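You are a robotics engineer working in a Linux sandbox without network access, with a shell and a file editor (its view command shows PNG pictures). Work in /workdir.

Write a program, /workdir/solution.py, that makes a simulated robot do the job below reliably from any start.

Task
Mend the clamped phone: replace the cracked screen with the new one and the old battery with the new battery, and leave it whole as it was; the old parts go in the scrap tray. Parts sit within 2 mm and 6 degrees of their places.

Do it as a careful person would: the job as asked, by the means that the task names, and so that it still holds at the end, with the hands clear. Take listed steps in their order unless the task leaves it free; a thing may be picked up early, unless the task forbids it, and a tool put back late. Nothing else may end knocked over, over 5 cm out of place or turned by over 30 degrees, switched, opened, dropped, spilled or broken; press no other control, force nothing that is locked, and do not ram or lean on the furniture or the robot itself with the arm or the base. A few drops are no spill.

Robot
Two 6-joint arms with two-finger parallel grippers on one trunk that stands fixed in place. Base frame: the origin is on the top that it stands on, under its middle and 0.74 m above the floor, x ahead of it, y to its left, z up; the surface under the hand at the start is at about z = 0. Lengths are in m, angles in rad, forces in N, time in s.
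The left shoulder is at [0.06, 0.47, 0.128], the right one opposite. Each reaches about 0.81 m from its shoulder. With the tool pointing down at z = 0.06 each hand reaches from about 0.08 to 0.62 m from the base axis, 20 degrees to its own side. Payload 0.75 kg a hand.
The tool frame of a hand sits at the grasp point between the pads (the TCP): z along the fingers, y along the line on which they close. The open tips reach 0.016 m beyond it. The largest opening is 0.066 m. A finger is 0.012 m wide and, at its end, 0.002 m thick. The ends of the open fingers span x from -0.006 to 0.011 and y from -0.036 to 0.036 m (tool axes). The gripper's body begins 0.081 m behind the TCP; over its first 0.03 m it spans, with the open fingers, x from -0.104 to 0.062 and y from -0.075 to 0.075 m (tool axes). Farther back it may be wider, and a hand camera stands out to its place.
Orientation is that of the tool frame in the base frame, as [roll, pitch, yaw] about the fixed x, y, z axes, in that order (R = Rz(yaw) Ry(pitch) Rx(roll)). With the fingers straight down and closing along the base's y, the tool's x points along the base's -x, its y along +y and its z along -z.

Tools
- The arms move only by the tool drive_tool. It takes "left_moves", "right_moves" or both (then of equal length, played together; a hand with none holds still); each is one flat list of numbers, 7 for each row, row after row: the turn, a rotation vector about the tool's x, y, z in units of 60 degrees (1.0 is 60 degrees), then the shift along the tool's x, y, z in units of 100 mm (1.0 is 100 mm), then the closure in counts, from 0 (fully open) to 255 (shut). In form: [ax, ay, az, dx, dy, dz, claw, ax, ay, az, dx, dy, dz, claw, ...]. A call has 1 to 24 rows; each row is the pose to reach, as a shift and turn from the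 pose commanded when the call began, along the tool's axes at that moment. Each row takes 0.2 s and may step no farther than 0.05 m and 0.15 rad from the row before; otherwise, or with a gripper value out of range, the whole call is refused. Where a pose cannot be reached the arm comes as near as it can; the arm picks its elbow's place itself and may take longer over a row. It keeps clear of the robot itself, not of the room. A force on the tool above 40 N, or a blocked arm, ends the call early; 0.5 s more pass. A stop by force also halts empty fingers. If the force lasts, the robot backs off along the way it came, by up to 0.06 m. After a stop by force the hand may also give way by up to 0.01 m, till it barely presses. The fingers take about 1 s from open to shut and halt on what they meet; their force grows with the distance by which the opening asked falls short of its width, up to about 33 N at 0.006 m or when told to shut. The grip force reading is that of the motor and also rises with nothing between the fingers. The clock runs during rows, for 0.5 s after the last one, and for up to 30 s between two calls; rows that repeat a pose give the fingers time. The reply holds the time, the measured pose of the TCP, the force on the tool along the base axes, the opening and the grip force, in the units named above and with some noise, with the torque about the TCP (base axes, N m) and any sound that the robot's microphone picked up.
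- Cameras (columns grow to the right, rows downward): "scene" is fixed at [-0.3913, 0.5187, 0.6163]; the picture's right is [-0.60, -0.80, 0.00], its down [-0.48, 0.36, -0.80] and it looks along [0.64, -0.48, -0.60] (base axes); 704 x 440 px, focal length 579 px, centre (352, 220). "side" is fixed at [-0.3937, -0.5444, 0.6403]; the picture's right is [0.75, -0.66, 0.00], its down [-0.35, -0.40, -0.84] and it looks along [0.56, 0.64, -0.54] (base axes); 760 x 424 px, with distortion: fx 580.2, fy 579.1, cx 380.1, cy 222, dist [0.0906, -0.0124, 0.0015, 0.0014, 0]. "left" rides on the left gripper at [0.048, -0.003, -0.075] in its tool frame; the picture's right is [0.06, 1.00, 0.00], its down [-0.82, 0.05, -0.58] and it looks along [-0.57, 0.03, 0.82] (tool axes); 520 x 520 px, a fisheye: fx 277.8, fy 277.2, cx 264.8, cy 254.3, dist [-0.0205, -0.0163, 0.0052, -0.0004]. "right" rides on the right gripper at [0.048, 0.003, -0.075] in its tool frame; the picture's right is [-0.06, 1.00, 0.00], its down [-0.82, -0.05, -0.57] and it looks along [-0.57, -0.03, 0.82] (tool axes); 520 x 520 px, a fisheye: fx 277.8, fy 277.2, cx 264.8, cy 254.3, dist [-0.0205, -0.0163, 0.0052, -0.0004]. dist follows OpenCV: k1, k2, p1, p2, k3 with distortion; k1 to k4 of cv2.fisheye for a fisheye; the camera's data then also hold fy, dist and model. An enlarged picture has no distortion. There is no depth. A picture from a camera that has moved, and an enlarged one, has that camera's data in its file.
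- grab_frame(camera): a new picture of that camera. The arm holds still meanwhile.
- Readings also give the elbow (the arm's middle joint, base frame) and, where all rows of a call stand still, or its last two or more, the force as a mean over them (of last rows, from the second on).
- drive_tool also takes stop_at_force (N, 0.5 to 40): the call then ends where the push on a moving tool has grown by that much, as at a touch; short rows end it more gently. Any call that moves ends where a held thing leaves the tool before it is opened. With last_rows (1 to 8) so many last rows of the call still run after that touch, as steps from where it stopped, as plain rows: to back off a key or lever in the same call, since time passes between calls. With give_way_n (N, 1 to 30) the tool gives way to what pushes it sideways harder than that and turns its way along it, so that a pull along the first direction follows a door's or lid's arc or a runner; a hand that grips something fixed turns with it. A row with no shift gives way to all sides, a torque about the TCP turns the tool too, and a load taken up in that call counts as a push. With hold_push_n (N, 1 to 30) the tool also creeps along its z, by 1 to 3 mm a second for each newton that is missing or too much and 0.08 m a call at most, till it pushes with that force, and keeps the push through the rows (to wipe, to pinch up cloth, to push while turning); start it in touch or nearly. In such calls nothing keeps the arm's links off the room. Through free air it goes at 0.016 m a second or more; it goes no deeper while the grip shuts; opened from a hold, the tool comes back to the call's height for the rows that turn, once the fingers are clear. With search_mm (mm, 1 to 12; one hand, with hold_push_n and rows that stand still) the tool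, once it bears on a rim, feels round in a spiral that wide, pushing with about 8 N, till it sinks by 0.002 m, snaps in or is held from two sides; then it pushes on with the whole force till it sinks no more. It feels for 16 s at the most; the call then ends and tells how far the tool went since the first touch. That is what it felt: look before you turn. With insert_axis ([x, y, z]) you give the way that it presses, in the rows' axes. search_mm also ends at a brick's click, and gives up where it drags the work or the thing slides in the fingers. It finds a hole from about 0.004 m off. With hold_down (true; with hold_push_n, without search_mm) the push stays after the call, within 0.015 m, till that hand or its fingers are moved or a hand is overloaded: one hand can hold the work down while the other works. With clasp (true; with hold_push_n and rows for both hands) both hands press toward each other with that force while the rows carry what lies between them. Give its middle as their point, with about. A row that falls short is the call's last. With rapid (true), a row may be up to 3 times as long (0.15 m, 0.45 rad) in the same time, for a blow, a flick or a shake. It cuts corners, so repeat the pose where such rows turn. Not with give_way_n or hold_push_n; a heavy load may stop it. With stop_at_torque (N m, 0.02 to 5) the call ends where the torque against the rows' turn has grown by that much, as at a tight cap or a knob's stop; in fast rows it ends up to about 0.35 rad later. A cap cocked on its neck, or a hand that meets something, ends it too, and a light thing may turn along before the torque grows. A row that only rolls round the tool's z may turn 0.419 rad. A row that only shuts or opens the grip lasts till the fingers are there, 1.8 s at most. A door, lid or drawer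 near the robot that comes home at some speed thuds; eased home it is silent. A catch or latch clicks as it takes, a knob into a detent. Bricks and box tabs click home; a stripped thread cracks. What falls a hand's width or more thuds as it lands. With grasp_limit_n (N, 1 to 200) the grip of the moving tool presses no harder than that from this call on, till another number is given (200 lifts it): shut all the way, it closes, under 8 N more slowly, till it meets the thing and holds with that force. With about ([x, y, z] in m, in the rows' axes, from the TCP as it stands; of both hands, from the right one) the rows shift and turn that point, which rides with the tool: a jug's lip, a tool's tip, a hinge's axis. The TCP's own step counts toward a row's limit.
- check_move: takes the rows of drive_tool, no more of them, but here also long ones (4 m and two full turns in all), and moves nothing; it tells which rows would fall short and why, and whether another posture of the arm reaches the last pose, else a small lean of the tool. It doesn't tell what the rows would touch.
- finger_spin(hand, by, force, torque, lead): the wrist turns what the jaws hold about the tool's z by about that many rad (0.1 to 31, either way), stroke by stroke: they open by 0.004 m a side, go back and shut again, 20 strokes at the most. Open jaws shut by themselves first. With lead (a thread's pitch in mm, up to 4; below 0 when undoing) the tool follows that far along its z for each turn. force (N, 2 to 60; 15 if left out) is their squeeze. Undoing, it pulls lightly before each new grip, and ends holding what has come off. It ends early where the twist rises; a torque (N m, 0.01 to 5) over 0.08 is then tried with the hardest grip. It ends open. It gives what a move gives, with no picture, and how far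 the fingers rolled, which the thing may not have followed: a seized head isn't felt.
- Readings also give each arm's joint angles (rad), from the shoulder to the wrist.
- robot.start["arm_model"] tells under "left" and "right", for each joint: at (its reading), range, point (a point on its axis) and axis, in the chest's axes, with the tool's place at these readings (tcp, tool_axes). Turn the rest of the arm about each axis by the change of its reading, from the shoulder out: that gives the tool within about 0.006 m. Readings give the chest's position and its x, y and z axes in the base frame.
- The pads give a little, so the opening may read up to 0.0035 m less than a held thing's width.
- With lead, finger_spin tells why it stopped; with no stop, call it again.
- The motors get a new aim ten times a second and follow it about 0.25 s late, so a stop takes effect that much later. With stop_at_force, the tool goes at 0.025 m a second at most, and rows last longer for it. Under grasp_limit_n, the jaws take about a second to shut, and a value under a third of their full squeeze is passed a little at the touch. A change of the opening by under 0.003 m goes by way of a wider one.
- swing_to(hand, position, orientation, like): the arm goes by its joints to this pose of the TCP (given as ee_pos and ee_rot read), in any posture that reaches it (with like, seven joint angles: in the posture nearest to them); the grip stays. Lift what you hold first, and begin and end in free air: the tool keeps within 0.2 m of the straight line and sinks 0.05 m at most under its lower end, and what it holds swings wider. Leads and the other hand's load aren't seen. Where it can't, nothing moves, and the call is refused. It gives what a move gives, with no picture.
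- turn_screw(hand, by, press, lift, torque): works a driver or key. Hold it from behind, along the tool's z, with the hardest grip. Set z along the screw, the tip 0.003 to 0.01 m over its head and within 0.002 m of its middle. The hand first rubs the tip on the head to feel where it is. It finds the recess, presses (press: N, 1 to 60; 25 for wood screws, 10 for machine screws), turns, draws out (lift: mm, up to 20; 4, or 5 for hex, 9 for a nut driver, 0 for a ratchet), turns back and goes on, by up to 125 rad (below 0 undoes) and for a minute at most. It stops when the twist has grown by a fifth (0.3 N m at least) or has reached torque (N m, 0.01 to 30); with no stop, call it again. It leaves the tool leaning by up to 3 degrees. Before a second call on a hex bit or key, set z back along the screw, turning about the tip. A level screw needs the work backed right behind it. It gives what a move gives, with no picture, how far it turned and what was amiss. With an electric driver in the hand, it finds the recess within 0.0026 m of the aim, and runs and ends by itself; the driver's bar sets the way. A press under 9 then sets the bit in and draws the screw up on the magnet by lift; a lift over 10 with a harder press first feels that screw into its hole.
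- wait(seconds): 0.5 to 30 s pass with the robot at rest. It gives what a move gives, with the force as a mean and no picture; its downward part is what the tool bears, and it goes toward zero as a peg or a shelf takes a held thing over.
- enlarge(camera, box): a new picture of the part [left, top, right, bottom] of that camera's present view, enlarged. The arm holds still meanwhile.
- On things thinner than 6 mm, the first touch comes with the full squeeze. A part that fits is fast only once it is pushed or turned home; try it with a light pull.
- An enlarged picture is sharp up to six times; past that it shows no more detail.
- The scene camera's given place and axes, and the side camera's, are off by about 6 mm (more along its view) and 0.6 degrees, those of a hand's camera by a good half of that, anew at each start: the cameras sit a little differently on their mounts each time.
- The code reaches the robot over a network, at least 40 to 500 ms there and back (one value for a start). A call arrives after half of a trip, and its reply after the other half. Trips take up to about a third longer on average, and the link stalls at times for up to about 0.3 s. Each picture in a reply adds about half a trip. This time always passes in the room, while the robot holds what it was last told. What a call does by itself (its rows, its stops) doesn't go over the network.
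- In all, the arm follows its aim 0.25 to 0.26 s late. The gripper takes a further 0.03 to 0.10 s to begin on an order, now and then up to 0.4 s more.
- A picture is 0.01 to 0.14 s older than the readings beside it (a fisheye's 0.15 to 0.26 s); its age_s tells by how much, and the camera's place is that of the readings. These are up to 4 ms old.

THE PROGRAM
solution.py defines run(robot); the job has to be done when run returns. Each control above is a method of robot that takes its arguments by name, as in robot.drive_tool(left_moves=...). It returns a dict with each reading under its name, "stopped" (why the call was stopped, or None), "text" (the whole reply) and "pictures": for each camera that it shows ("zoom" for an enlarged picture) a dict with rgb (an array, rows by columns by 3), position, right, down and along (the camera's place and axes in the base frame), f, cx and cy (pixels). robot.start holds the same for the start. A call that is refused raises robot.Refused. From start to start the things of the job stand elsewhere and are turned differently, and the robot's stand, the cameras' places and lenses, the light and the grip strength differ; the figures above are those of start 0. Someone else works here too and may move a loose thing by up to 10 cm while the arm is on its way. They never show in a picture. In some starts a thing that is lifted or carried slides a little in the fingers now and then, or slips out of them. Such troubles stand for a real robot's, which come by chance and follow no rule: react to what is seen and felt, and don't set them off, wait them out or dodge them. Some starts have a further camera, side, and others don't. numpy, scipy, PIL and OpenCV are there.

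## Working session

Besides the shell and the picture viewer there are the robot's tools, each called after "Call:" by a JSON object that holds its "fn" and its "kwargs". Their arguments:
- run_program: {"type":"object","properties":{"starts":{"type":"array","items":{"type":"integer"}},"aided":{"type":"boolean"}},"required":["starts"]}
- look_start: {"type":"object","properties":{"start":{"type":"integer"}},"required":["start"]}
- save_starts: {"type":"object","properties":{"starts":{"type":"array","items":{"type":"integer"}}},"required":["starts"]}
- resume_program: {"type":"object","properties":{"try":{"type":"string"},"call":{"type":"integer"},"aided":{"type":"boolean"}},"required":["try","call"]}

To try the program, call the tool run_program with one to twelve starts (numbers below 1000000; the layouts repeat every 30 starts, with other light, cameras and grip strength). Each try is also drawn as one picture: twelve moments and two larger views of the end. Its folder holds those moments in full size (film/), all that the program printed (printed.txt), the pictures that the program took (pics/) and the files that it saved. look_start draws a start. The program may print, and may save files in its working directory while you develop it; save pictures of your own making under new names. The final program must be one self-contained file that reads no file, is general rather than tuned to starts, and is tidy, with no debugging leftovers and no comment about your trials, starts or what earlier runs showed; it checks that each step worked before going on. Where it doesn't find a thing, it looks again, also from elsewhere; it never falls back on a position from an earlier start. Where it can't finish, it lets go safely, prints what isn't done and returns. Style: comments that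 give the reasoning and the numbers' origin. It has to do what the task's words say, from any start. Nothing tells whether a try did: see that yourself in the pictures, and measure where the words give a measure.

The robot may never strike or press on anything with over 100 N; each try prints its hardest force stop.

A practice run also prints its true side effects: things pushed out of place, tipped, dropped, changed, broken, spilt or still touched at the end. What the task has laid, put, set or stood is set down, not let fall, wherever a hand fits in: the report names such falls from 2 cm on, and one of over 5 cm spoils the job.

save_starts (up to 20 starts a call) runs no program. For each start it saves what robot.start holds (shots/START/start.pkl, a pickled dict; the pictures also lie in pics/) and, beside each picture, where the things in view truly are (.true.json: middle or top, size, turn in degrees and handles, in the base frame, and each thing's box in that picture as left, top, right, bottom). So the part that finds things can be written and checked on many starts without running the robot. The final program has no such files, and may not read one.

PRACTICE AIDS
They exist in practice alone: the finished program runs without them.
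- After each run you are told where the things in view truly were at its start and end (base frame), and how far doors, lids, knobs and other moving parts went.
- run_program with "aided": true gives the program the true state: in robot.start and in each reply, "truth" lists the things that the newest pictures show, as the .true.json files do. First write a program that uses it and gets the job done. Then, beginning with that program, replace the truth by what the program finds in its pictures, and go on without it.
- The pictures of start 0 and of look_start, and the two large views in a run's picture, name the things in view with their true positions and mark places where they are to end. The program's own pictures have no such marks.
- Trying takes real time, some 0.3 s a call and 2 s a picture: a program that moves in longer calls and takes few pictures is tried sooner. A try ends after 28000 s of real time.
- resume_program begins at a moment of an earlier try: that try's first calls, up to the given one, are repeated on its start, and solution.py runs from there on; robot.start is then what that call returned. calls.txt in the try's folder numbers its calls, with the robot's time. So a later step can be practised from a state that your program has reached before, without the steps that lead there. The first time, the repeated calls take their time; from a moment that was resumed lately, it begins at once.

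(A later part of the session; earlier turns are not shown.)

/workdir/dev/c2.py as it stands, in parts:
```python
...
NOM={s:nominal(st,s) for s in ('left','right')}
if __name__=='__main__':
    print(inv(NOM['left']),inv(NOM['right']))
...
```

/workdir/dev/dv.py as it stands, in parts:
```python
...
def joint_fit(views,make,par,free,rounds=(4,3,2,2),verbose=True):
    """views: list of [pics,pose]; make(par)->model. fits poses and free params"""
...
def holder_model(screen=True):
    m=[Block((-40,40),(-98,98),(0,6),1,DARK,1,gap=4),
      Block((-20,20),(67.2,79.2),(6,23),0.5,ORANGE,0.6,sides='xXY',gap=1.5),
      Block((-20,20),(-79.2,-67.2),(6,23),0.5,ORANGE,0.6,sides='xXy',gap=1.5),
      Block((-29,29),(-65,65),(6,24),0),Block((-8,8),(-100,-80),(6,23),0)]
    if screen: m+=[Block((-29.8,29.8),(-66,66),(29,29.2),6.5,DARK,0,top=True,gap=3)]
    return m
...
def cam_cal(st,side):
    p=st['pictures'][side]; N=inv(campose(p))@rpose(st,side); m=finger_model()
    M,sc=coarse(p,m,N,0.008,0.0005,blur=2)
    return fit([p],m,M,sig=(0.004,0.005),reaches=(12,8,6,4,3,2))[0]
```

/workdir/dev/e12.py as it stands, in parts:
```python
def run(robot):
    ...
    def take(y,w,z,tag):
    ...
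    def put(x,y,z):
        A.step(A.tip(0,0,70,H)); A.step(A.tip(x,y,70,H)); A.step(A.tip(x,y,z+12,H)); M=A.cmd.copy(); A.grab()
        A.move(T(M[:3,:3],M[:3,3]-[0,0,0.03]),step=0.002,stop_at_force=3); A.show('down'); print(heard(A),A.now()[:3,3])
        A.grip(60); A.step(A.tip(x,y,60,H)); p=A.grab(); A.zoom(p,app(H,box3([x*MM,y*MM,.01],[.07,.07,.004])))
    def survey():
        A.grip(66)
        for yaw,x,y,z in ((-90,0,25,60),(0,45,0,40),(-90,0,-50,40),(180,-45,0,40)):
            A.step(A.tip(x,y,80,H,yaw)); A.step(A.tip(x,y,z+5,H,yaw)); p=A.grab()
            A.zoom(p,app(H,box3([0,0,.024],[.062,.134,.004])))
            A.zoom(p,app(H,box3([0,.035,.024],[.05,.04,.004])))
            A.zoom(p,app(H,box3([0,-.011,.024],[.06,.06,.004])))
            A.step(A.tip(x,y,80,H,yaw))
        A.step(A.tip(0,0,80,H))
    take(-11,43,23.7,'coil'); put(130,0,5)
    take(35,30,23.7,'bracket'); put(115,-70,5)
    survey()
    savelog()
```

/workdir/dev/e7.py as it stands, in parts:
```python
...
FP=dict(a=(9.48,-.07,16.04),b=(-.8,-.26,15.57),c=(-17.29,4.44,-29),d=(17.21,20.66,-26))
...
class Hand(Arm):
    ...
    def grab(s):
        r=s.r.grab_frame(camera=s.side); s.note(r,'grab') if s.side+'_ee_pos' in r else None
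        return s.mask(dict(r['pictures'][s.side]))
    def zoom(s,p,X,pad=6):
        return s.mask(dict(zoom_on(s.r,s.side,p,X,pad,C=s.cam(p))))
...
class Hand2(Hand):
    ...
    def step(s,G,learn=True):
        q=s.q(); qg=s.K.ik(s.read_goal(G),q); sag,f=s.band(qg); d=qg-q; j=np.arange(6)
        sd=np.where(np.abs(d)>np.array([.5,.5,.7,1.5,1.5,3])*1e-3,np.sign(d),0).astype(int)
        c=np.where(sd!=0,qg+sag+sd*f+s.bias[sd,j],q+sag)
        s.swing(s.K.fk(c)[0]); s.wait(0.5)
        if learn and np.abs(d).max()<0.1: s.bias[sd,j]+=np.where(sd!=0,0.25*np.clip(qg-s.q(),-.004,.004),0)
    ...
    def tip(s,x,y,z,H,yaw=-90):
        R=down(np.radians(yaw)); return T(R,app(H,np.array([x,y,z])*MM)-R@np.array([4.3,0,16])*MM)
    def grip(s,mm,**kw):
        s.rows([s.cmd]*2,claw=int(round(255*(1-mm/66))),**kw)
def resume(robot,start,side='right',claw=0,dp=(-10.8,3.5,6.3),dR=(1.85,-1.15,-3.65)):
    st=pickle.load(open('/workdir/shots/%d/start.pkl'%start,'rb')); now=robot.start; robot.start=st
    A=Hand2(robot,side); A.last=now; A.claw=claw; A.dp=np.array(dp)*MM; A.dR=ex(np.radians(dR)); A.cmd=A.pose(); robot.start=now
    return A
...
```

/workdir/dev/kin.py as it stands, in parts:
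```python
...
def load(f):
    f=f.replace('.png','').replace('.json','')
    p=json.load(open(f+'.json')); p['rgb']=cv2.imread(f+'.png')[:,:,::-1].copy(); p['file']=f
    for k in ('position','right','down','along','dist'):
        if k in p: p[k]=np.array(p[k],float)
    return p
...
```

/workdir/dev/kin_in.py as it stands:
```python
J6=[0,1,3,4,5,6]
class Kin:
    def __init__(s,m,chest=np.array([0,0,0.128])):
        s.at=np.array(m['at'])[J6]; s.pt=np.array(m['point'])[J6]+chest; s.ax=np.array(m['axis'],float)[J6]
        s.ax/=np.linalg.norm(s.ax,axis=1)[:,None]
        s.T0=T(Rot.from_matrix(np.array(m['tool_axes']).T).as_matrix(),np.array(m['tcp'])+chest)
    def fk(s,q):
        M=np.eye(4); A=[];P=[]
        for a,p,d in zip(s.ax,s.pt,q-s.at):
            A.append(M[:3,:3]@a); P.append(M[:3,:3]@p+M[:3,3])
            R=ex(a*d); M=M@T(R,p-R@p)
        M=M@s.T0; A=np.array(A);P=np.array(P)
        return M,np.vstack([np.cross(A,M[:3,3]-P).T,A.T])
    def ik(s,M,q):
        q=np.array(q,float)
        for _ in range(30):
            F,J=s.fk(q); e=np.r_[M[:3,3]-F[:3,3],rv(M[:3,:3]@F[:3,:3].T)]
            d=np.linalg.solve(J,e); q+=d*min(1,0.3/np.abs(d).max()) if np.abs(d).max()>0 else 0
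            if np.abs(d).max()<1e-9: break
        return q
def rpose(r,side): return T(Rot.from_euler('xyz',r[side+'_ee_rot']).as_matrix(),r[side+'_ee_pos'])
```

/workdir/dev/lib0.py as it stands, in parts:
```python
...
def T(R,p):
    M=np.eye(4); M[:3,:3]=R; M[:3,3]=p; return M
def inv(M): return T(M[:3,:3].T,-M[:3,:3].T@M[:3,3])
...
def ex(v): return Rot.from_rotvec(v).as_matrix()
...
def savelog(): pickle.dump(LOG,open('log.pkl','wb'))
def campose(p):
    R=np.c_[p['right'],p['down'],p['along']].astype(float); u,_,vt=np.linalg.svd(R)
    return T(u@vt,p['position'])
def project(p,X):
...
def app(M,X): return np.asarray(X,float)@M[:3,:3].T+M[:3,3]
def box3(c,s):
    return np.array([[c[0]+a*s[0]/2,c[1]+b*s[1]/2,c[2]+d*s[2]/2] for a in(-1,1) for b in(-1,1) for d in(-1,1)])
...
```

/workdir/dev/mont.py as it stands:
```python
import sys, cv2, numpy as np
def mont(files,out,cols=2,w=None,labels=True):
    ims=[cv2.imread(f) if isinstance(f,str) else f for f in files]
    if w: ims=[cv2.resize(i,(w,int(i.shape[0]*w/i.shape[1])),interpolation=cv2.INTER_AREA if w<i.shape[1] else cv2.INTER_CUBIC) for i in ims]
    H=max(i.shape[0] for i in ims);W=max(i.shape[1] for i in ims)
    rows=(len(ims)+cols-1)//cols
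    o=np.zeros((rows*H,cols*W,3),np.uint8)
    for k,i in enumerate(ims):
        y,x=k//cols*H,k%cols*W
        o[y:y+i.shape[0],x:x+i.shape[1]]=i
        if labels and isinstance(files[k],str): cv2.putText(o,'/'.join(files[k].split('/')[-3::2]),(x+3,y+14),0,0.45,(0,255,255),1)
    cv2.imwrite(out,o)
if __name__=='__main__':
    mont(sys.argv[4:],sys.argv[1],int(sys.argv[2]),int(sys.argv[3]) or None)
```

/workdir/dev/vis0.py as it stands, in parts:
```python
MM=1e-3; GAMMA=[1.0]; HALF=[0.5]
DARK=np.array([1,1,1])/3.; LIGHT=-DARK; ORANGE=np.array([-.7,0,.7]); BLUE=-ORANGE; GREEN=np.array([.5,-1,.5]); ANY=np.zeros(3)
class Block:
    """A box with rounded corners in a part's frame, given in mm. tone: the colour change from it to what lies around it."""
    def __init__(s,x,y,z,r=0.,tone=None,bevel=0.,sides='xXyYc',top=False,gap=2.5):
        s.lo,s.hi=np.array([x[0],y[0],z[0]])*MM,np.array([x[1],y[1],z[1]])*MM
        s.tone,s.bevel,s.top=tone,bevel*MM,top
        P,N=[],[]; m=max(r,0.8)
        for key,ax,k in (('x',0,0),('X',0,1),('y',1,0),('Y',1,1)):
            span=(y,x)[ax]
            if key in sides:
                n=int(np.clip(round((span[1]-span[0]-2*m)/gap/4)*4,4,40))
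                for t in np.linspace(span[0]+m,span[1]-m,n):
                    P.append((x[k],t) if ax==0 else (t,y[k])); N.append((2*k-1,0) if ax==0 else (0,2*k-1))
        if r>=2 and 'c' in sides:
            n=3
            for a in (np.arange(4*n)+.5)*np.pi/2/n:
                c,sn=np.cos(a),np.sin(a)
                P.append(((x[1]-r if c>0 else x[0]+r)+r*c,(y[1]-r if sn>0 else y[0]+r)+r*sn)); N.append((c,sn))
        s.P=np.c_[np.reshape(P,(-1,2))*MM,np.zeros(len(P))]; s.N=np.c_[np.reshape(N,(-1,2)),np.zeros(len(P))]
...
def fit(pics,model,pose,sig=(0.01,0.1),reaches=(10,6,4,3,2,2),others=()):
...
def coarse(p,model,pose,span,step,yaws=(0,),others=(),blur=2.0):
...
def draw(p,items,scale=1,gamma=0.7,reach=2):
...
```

View /workdir/dev/m1.png

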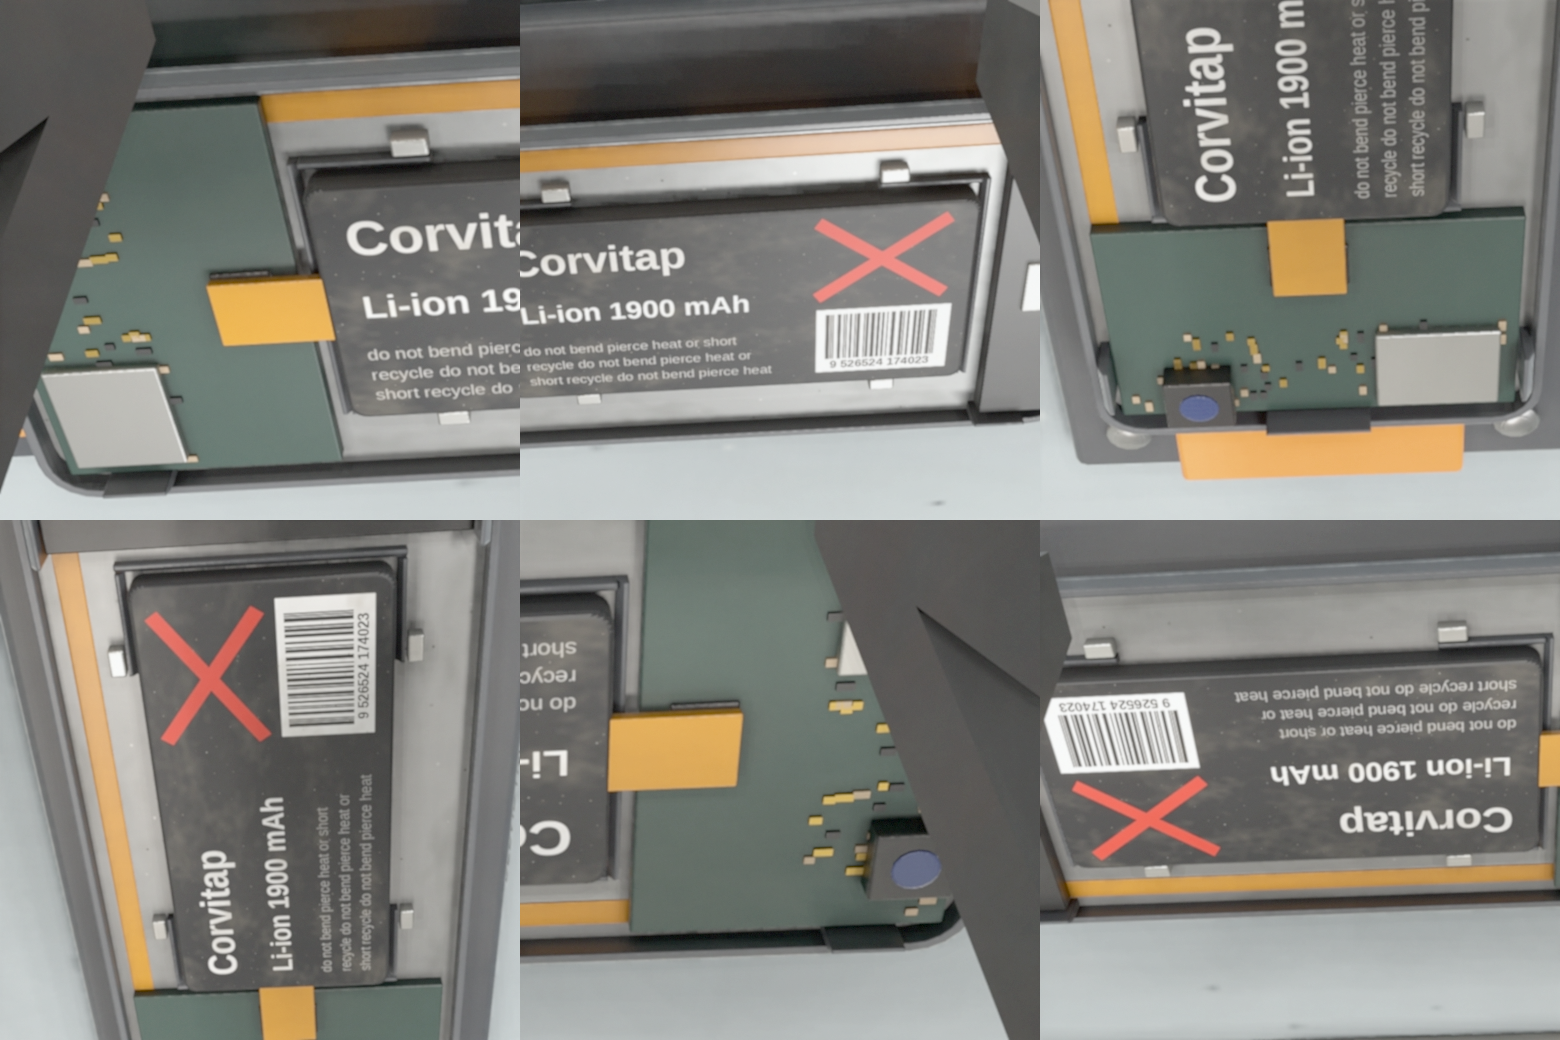

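```bash
cd /workdir
python3 - <<'EOF'
s=open('/workdir/dev/e12.py').read()
s=s[:s.index("    take(-11,43")]+'''    take(-11,34,22.3,'battery'); 
    A.step(A.tip(0,0,70,H)); A.step(A.tip(25,-245,70,H)); A.grab()
    put(80,-245,5)
    survey()
    L=resume(robot,0,'left',dp=(0,0,0),dR=(0,0,0)); A.step(A.tip(0,-200,120,H)); I=np.eye(4)
    for yaw,x,y,z in ((90,226,227,90),(90,226,240,50),(0,240,227,40),(180,210,227,40),(90,226,270,30)):
        L.step(L.tip(x,y,90,I,yaw)); L.step(L.tip(x,y,z,I,yaw)); p=L.grab(); L.zoom(p,box3([.226,.227,.014],[.05,.1,.004])); L.step(L.tip(x,y,90,I,yaw))
    for yaw,x,y,z in ((170,51,234,110),(170,30,234,50),(80,51,260,50),(-10,110,225,40)):
        L.step(L.tip(x,y,110,I,yaw)); L.step(L.tip(x,y,z,I,yaw)); p=L.grab(); L.zoom(p,box3([.051,.234,.006],[.15,.09,.004])); L.step(L.tip(x,y,110,I,yaw))
    savelog()
'''
s=s.replace("A.grip(60); A.step","A.grip(44); A.step")
open('/workdir/dev/e13.py','w').write(s)
EOF
cat dev/lib0.py dev/kin_in.py dev/vis0.py dev/e7.py dev/e13.py > solution.py
```

```text
(no output)
```

Call:
{"fn": "resume_program", "kwargs": {"try": "015_start0", "call": 178, "aided": true}}

```text
start 0: the program ran to its end; ended at 300 s after 161 calls; force stops 0; side effects: none; picture: runs/016_start0/film.png
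truly, at the start (base frame, m): new battery middle [0.226, 0.227, 0.014], turned -90.0 degrees; new screen middle [0.051, 0.234, 0.006], turned -9.0 degrees; cracked screen middle [0.243, 0.01, 0.027], turned -90.0 degrees; scrap top [0.268, -0.235, 0.004], turned -90.0 degrees; parts board middle [0.383, 0.01, 0.006], turned -90.0 degrees; scrap tray middle [0.268, -0.235, 0.012], turned -90.0 degrees; leaflet middle [0.57, -0.003, 0.133], turned -92.0 degrees; parts board middle [0.184, 0.229, 0.006], turned -90.0 degrees; earpiece middle [0.275, 0.52, 0.007], turned -90.0 degrees; key mat middle [0.211, 0.525, 0.015], turned -90.0 degrees; front shell middle [0.336, 0.565, 0.011], turned -90.0 degrees; parts board middle [0.273, 0.565, 0.006], turned -90.0 degrees; display window middle [0.275, 0.605, 0.013], turned -90.0 degrees
truly, at the end (base frame, m): new battery middle [0.226, 0.227, 0.014], turned -90.0 degrees; connector bracket middle [0.361, -0.061, 0.007], turned -90.0 degrees; coil plate middle [0.375, 0.009, 0.012], turned -90.0 degrees; new screen middle [0.051, 0.234, 0.006], turned -9.0 degrees; cracked screen middle [0.273, -0.232, 0.007], turned -90.0 degrees; old battery middle [0.325, -0.228, 0.016], turned -90.0 degrees; scrap top [0.268, -0.235, 0.004], turned -90.0 degrees; scrap tray middle [0.268, -0.235, 0.012], turned -90.0 degrees; parts board middle [0.184, 0.229, 0.006], turned -90.0 degrees; parts board middle [0.383, 0.01, 0.006], turned -90.0 degrees; key mat middle [0.211, 0.525, 0.015], turned -90.0 degrees; earpiece middle [0.275, 0.52, 0.007], turned -90.0 degrees; leaflet middle [0.57, -0.003, 0.133], turned -92.0 degrees; parts board middle [0.273, 0.565, 0.006], turned -90.0 degrees; small display middle [0.211, 0.61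, 0.014], turned -90.0 degrees; front shell middle [0.336, 0.565, 0.011], turned -90.0 degrees
 locate good 0.93 n 160 rms 0.33 dp [-11.4   1.8   5.9] dR [ 2.36 -1.4  -3.71] tool [ 0.3 -7.5 66.3]
 settle 2 [ 0.48 -0.29 -0.65 -0.3   0.1   0.  ]
 locate good 0.93 n 148 rms 0.27 dp [-9.2  2.6  6.2] dR [ 2.09 -0.56 -3.55] tool [ 2.7 -6.  48.4]
 settle 1 [-0.2   0.36  0.12  0.04 -0.08  0.07]
 locate good 0.92 n 146 rms 0.26 dp [-9.2  3.2  6.4] dR [ 2.07 -0.37 -3.5 ] tool [ 1. -6. 45.]
[-0.5238  0.8729  0.2596  0.0258  0.1114  0.1243]
 settle 1 [ 0.05 -0.3   0.16  0.14 -0.06  0.12]
 locate good 0.92 n 143 rms 0.26 dp [-8.9  3.2  6.4] dR [ 2.08 -0.26 -3.51] tool [ 1.2 -7.  37.9]
[ 0.0905 -0.2833  0.1028  0.148   0.0522  0.1178]
 t=162.6 p [ 0.2474 -0.0036  0.0366] err mm [-2.9 -1.  -4.7] deg [-0.51  0.25  0.28] F [-0.1, 0.3, 2.4] open 0.0401 0.0 
closed t=164.3 p [ 0.2462 -0.004   0.036 ] err mm [-4.1 -1.4 -5.3] deg [-0.75  0.41  0.39] F [-2.1, -4.5, 3.6] open 0.0326 33.0 
[]
up t=165.1 p [ 0.2462 -0.0043  0.0362] err mm [ -4.1  -1.7 -10.1] deg [-0.86  0.4   0.39] F [-2.0, -4.4, -2.4] open 0.0326 33.0 
[]
up t=166.0 p [ 0.2459 -0.0075  0.0374] err mm [ -4.4  -4.9 -13.9] deg [-1.86  0.68  0.26] F [-2.1, -4.2, -0.6] open 0.0326 33.5 
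[]
up t=166.8 p [ 0.2456 -0.0084  0.0391] err mm [ -4.7  -5.8 -17.2] deg [-2.15  0.84  0.25] F [-2.3, -3.3, -1.6] open 0.0326 33.2 
[]
up t=167.7 p [ 0.2456 -0.0081  0.0425] err mm [ -4.7  -5.5 -18.8] deg [-2.39  0.94  0.24] F [-1.2, -3.1, -2.5] open 0.0326 32.6 
[]
up t=168.5 p [ 0.2458 -0.0082  0.0449] err mm [ -4.5  -5.6 -21.4] deg [-2.68  1.04  0.23] F [-1.5, -2.2, -3.1] open 0.0326 33.1 
[]
up t=169.3 p [ 0.2454 -0.0088  0.0478] err mm [ -4.9  -6.2 -23.5] deg [-2.85  1.08  0.23] F [0.2, -1.3, -2.9] open 0.0326 33.1 
[]
up t=170.2 p [ 0.2459 -0.0079  0.0532] err mm [ -4.4  -5.3 -23.1] deg [-2.85  1.08  0.23] F [-0.9, 0.1, -2.9] open 0.0326 32.9 
[]
down t=185.9 p [ 0.3295 -0.2349  0.0306] err mm [ 1.9  0.  26.9] deg [ 0.04 -0.21 -0.16] F [-1.3, -0.7, 0.2] open 0.0326 32.8 stopped in row 5 (right hand): the force on the tool changed by as much as was asked; the commanded pose now lies on the row's line, as far along as the tool got
["stopped in row 5 (right hand): the force on the tool changed by as much as was asked; the commanded pose now lies on the row's line, as far along as the tool got"] [ 0.3253 -0.2284  0.0324]
```

```bash
cd /workdir/runs/016_start0/pics; ls *.png | tr '\n' ' '; z=($(ls *zoom.png)); python3 ../../../dev/mont.py /workdir/dev/m1.png 4 400 ${z[1]} ${z[2]} ${z[3]} ${z[4]} ${z[7]} ${z[11]} ${z[16]} ${z[17]} ${z[19]} ${z[21]} ${z[22]} ${z[23]}
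```

```text
211_right.png 217_right.png 220_right.png 223_right.png 224_zoom.png 234_right.png 235_zoom.png 241_right.png 248_right.png 254_right.png 255_zoom.png 262_right.png 263_zoom.png 264_zoom.png 265_zoom.png 272_right.png 273_zoom.png 274_zoom.png 275_zoom.png 283_right.png 284_zoom.png 285_zoom.png 286_zoom.png 294_right.png 295_zoom.png 296_zoom.png 297_zoom.png 309_left.png 310_zoom.png 317_left.png 318_zoom.png 326_left.png 327_zoom.png 335_left.png 336_zoom.png 343_left.png 344_zoom.png 352_left.png 353_zoom.png 360_left.png 361_zoom.png 369_left.png 370_zoom.png 377_left.png 378_zoom.png 
```

View /workdir/dev/m1.png

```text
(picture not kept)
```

```bash
cd /workdir
cat > dev/c6.py <<'EOF'
from dv import *
H=T(np.eye(3),[.243,.01,0])
def group(run,cam='right'):
    fs=sorted(glob.glob('runs/%s/pics/*.png'%run)); out=[]
    for f in fs:
        if f.endswith('zoom.png') and out: out[-1].append(f)
        elif f.endswith(('right.png','left.png')): out.append([f])
    return [g for g in out if len(g)>1 and g[0].endswith(cam+'.png')]
def rect(p,M,z,x=(-35,35),y=(-72,72),k=10):
    X,Y=np.meshgrid(np.arange(x[0],x[1],1/k),np.arange(y[0],y[1],1/k),indexing='ij')
    uv=(project(p,app(M,np.stack([X,Y,np.full_like(X,z)],-1)*MM))-.3).astype(np.float32)
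    im=cv2.remap((255*(p['rgb'][:,:,::-1]/255.)**.7).astype(np.uint8),uv,None,cv2.INTER_CUBIC)
    for a in range(-70,71,10):
        if y[0]<=a<y[1]: im[::4,(a-y[0])*k]=(0,255,255); cv2.putText(im,str(a),((a-y[0])*k+2,12),0,.4,(0,255,255))
        if x[0]<=a<x[1]: im[(a-x[0])*k,::4]=(0,255,255); cv2.putText(im,str(a),(2,(a-x[0])*k-2),0,.4,(0,255,255))
    return im
if __name__=='__main__':
    views=[]; m=holder_model(False)
    for f in group('016_start0')[3:]:
        ps=[load(x) for x in f]; p=ps[0]; C=campose(p); C=T(ex(np.radians([1.7,-.6,-3.7]))@C[:3,:3],C[:3,3]+[-.006,.003,.007])
        M,sc=coarse(p,m,inv(C)@H,0.02,0.002,yaws=np.radians([-2,0,2]),blur=3)
        M,info=fit([p],m,M,sig=(0.01,0.05),reaches=(14,10,8,6,4,3,2,2)); M,info=fit(ps[:2],m,M,sig=(0.01,0.05),reaches=(6,4,3,2,2)); print(f[0],info['good'],info['rms'],(inv(M)[:3,3]*1e3).round(1))
        views.append([ps,M])
    pickle.dump(views,open('dev/v16.pkl','wb'))
    cv2.imwrite('dev/m1.png',rect(views[0][0][1],views[0][1],22))
EOF
python3 dev/c6.py
```

```text
runs/016_start0/pics/262_right.png 0.9473684210526315 0.2994797115241678 [ -4.9 -17.3 160.7]
runs/016_start0/pics/272_right.png 0.2786259541984733 0.3555768982882065 [ 93.9  -7.9 141.7]
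runs/016_start0/pics/283_right.png 0.9312714776632303 0.2873299915405213 [ -4.2 -92.8 141. ]
runs/016_start0/pics/294_right.png 0.2964426877470356 0.24938584222067506 [-83.7   6.3 141.2]
```

View /workdir/dev/m1.png

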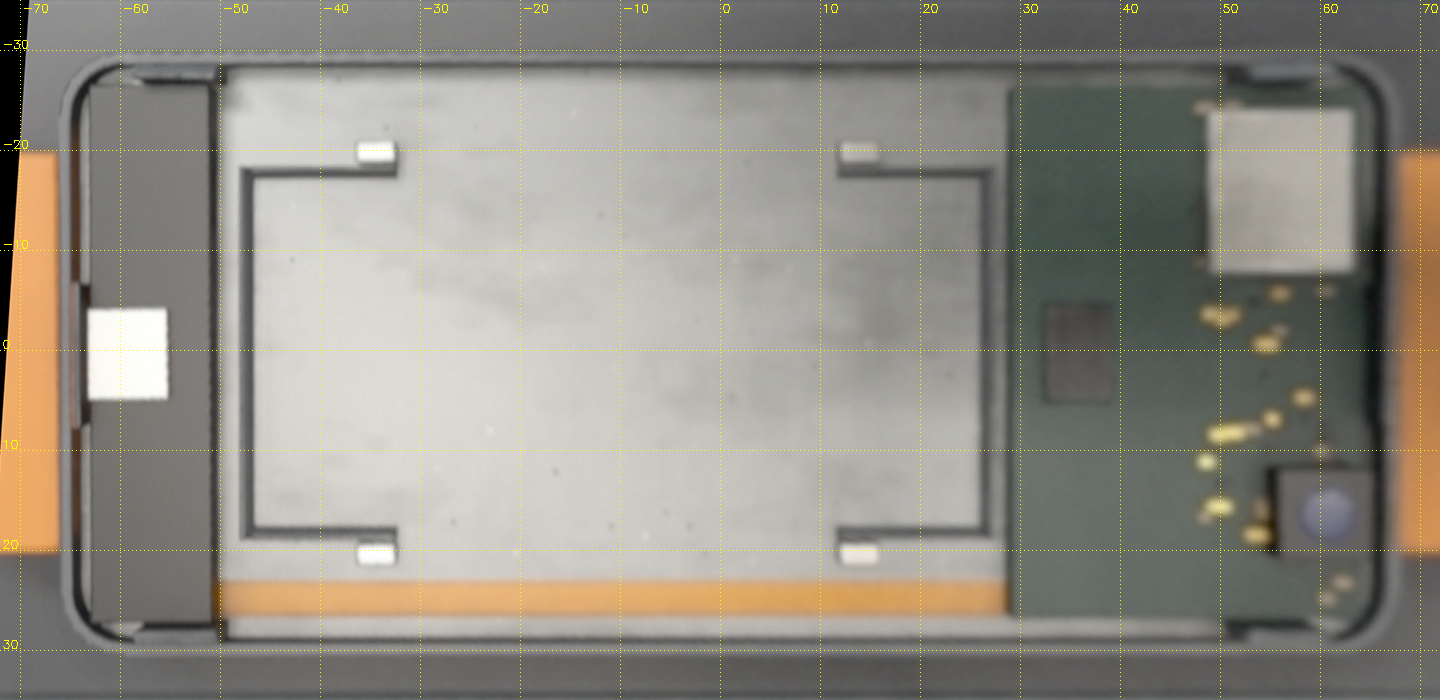

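```bash
cd /workdir; python3 - <<'EOF'
s=open('dev/vis0.py').read()
s=s.replace("""            if key in sides:
""","""            if key in sides and span[1]-span[0]>2*m+0.2:
""").replace("""        if r>=2 and 'c' in sides:
            n=3
""","""        if r>=1.1 and 'c' in sides:
            n=2 if r<2 else 3 if r<10 else 10
""")
open('dev/vis0.py','w').write(s)
EOF
cat > dev/c7.py <<'EOF'
from c6 import *
st=pickle.load(open('shots/0/start.pkl','rb')); CAL={s:cam_cal(st,s) for s in ('left','right')}
def fmask(p,cal,o=66):
    m=np.zeros(p['rgb'].shape[:2],np.uint8)
    for sg in (1,-1):
        A,B,C,D=[np.array((x,sg*(o/2+y),z)) for x,y,z in FP.values()]
        ring=[A,B,C,C+(C-B)*0.6,C+(10,sg*40,-30),D+(D-A)*0.7,D,A]
        X=np.concatenate([np.linspace(a,b,12) for a,b in zip(ring,ring[1:])])*MM
        X=app(cal,X); X[:,2]=np.maximum(X[:,2],0.002)
        cv2.fillPoly(m,[np.clip(project(p,X),-3000,3000).astype(np.int32)],1)
    k=int(4*p['f']/278); p['mask']=cv2.dilate(m,np.ones((2*k+1,2*k+1),np.uint8)); return p
def disk(x,y,z,r,tone): return Block((x-r,x+r),(y-r,y+r),(z,z),r,tone,top=True)
P0=dict(jy=79.2,jx=20,jz=23,jyi=67.2,px=40,py=98,fz=21.3,sx0=22.7,sx1=26.3,pcby=28.2,pcbz=23,pcbx=26.4,shx0=-24,shx1=-8,shy0=47.5,shy1=61.5,shz=24.5,ux=4.5,uy0=-64,uy1=-56,uz=25,
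  ribx=18.6,riby0=-48.3,riby1=26.3,ribz=22.3,ribi=17.4,rib0i=-47,rib1i=25,postx0=19.2,postx1=21.2,postz=23,posty=24,spy=-51,spz=24.5,
  cx=21.5,cy=27,cz=27,cyc=-11,ro=18.2,ri=6.4,bx=15,by=7,bz=27,byc=35,hx=11,hr=1.2,tx=4.6,ty0=25,ty1=38,tz=25.5)
def phone(p,content):
    g=type('P',(),p)
    m=[Block((-g.px,g.px),(-g.py,g.py),(0,6),1,DARK,1,gap=4),
      Block((-g.jx,g.jx),(g.jyi,g.jy),(6,g.jz),0.5,ORANGE,0.6,sides='xXY',gap=1.5),
      Block((-g.jx,g.jx),(-g.jy,-g.jyi),(6,g.jz),0.5,ORANGE,0.6,sides='xXy',gap=1.5),
      Block((-30,30),(-66,66),(6,21),0),Block((-8,8),(-100,-80),(6,23),0),
      Block((28.5,30),(-66,66),(21,25),0),Block((-30,-28.5),(-66,66),(21,25),0),Block((-30,30),(-66,-64.5),(21,26),0),Block((-30,30),(64.5,66),(21,26),0),
      Block((g.sx0,g.sx1),(-49,27),(g.fz,g.fz),0,ORANGE,sides='xX',gap=3),
      Block((-g.pcbx,g.pcbx),(g.pcby,64),(g.fz,g.pcbz),0,DARK,sides='y'),
      Block((-26.5,26.5),(-64,g.spy),(g.fz,g.spz),0,DARK,sides='Y'),
      Block((g.shx0,g.shx1),(g.shy0,g.shy1),(g.pcbz,g.shz),0,LIGHT,top=True,gap=1.5),
      Block((-g.ux,g.ux),(g.uy0,g.uy1),(g.uz,g.uz),0,LIGHT,sides='xXY',gap=1)]
    if content=='full':
        m+=[Block((-g.cx,g.cx),(g.cyc-g.cy,g.cyc+g.cy),(g.cz-4,g.cz),0.8,DARK,top=True),disk(0,g.cyc,g.cz,g.ro,ORANGE),disk(0,g.cyc,g.cz,g.ri,BLUE),
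            Block((-g.bx,g.bx),(g.byc-g.by,g.byc+g.by),(g.bz-4,g.bz),0,LIGHT,top=True,gap=1.5),disk(g.hx,g.byc,g.bz,g.hr,DARK),disk(-g.hx,g.byc,g.bz,g.hr,DARK)]
    if content!='empty':
        m+=[Block((-17,17),(-47,25),(g.fz,25.5),0),Block((-g.tx,g.tx),(g.ty0,g.ty1),(g.tz-.5,g.tz),0,ORANGE,top=True,gap=1)]
    m+=[Block((-g.ribx,g.ribx),(g.riby0,-33),(g.fz,g.ribz),0,DARK,sides='xXy',top=False),Block((-g.ribx,g.ribx),(11,g.riby1),(g.fz,g.ribz),0,DARK,sides='xX')]
    if content=='empty':
        m+=[Block((-g.ribi,g.ribi),(g.rib0i,-33),(g.ribz,g.ribz),0,LIGHT,sides='xXy'),Block((-g.ribi,g.ribi),(11,g.rib1i),(g.ribz,g.ribz),0,LIGHT,sides='xXY')]
    return m
if __name__=='__main__':
    V=[]
    for run,sel,content in (('012_start0',slice(None),'full'),('015_start0',slice(6,None),'batt'),('016_start0',slice(3,None),'empty')):
        for f in group(run)[sel]:
            ps=[fmask(load(x),CAL['right']) for x in f]; p=ps[0]; C=campose(p); C=T(ex(np.radians([1.7,-.6,-3.7]))@C[:3,:3],C[:3,3]+[-.006,.003,.007]); m=phone(P0,content)
            M,sc=coarse(p,m,inv(C)@H,0.02,0.001,yaws=np.radians([-2,0,2]),blur=2)
            M,info=fit([p],m,M,sig=(0.01,0.05),reaches=(8,6,4,3,2,2)); M,info=fit(ps,m,M,sig=(0.01,0.05),reaches=(8,6,4,3,2,2)); print(f[0],round(info['good'],2),round(info['rms'],2),(inv(M)[:3,3]*1e3).round(1))
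            V.append([ps,M,content])
    pickle.dump(V,open('dev/vall.pkl','wb'))
    par=P0
    common='jy jx jz py fz sx0 sx1 pcby pcbz shx0 shx1 shy0 shy1 shz ux uy1 uz spy spz'.split()
    for content,free in (('full','cx cy cz cyc ro ri bx by bz byc hx hr'),('batt','tx ty0 ty1 tz'),('empty','ribx riby0 ribz ribi rib0i rib1i')):
        vs=[v for v in V if v[2]==content]
        par=joint_fit(vs,lambda p:phone(p,content),par,common+free.split())
    pickle.dump(V,open('dev/vall.pkl','wb'))
    mont([draw(v[0][k],[(phone(par,v[2]),v[1])]) for v,k in ((V[1],1),(V[4],2),(V[3],3),(V[8],1),(V[12],1),(V[13],2))],'dev/m1.png',3)
EOF
time python3 dev/c7.py
```

```text
runs/012_start0/pics/058_right.png 0.68 0.49 [  0.2 -25.3 204.5]
runs/012_start0/pics/064_right.png 0.45 0.47 [ -0.8 -15.8 156.2]
runs/012_start0/pics/069_right.png 0.62 0.44 [  0.2  14.5 149.1]
runs/012_start0/pics/075_right.png 0.57 0.45 [ 33.1  -2.  140.6]
runs/012_start0/pics/081_right.png 0.71 0.48 [-27.6   7.5 148.9]
runs/012_start0/pics/086_right.png 0.66 0.45 [-18.6  11.9 148. ]
runs/012_start0/pics/092_right.png 0.73 0.48 [ 21.9 -13.8 140.4]
runs/012_start0/pics/097_right.png 0.62 0.46 [  6.8  54.3 147.4]
runs/015_start0/pics/165_right.png 0.77 0.42 [ -4.  -19.3 160.2]
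runs/015_start0/pics/176_right.png 0.81 0.37 [ 93.9 -10.7 144.2]
runs/015_start0/pics/187_right.png 0.77 0.47 [ -4.1 -93.2 141.2]
runs/015_start0/pics/198_right.png 0.81 0.34 [-83.   11.2 142.7]
runs/016_start0/pics/262_right.png 0.76 0.41 [ -7.6 -18.6 160.7]
runs/016_start0/pics/272_right.png 0.71 0.39 [ 92.6 -11.  143.7]
runs/016_start0/pics/283_right.png 0.68 0.42 [ -5.1 -92.7 140.9]
runs/016_start0/pics/294_right.png 0.73 0.38 [-84.2  11.5 141.5]
med 0.25973375433073825 jy=78.89(0.06) jx=19.82(0.02) jz=22.93(0.09) py=98.34(0.03) fz=21.52(0.05) sx0=23.05(0.01) sx1=26.36(0.01) pcby=28.06(0.01) pcbz=22.95(0.12) shx0=-23.75(0.01) shx1=-8.17(0.01) shy0=47.26(0.02) shy1=60.86(0.02) shz=24.61(0.05) ux=4.30(0.01) uy1=-55.07(0.04) uz=25.30(0.08) spy=-50.71(0.03) spz=24.50(25.00) cx=21.31(0.01) cy=27.00(0.01) cz=27.18(0.04) cyc=-10.90(0.01) ro=17.86(0.01) ri=6.44(0.01) bx=14.78(0.01) by=6.79(0.00) bz=27.13(0.04) byc=35.08(0.01) hx=10.99(0.01) hr=1.23(0.01)
med 0.17978116529248828 jy=79.27(0.18) jx=19.84(0.03) jz=23.22(0.14) py=99.30(0.09) fz=21.36(0.06) sx0=23.11(0.01) sx1=26.52(0.02) pcby=28.62(0.03) pcbz=22.95(25.00) shx0=-23.95(0.02) shx1=-8.17(0.02) shy0=47.83(0.05) shy1=61.71(0.05) shz=24.45(0.06) ux=4.31(0.02) uy1=-54.84(0.02) uz=25.03(0.08) spy=-50.40(0.03) spz=23.67(0.10) tx=4.45(0.01) ty0=25.58(0.03) ty1=38.65(0.03) tz=25.20(0.05)
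med 0.21067767351053115 jy=78.85(0.18) jx=19.88(0.03) jz=22.88(0.13) py=98.46(0.05) fz=21.29(0.05) sx0=23.09(0.02) sx1=26.49(0.02) pcby=28.18(0.07) pcbz=22.95(25.00) shx0=-23.97(0.03) shx1=-8.15(0.02) shy0=47.39(0.08) shy1=61.21(0.08) shz=24.17(0.06) ux=4.33(0.02) uy1=-55.38(0.07) uz=24.39(0.08) spy=-50.70(0.07) spz=22.42(0.10) ribx=19.06(0.02) riby0=-49.00(0.07) ribz=20.97(0.06) ribi=17.45(0.02) rib0i=-47.31(0.07) rib1i=25.64(0.08)
real	0m24.226s
user	0m22.976s
sys	0m3.138s
```

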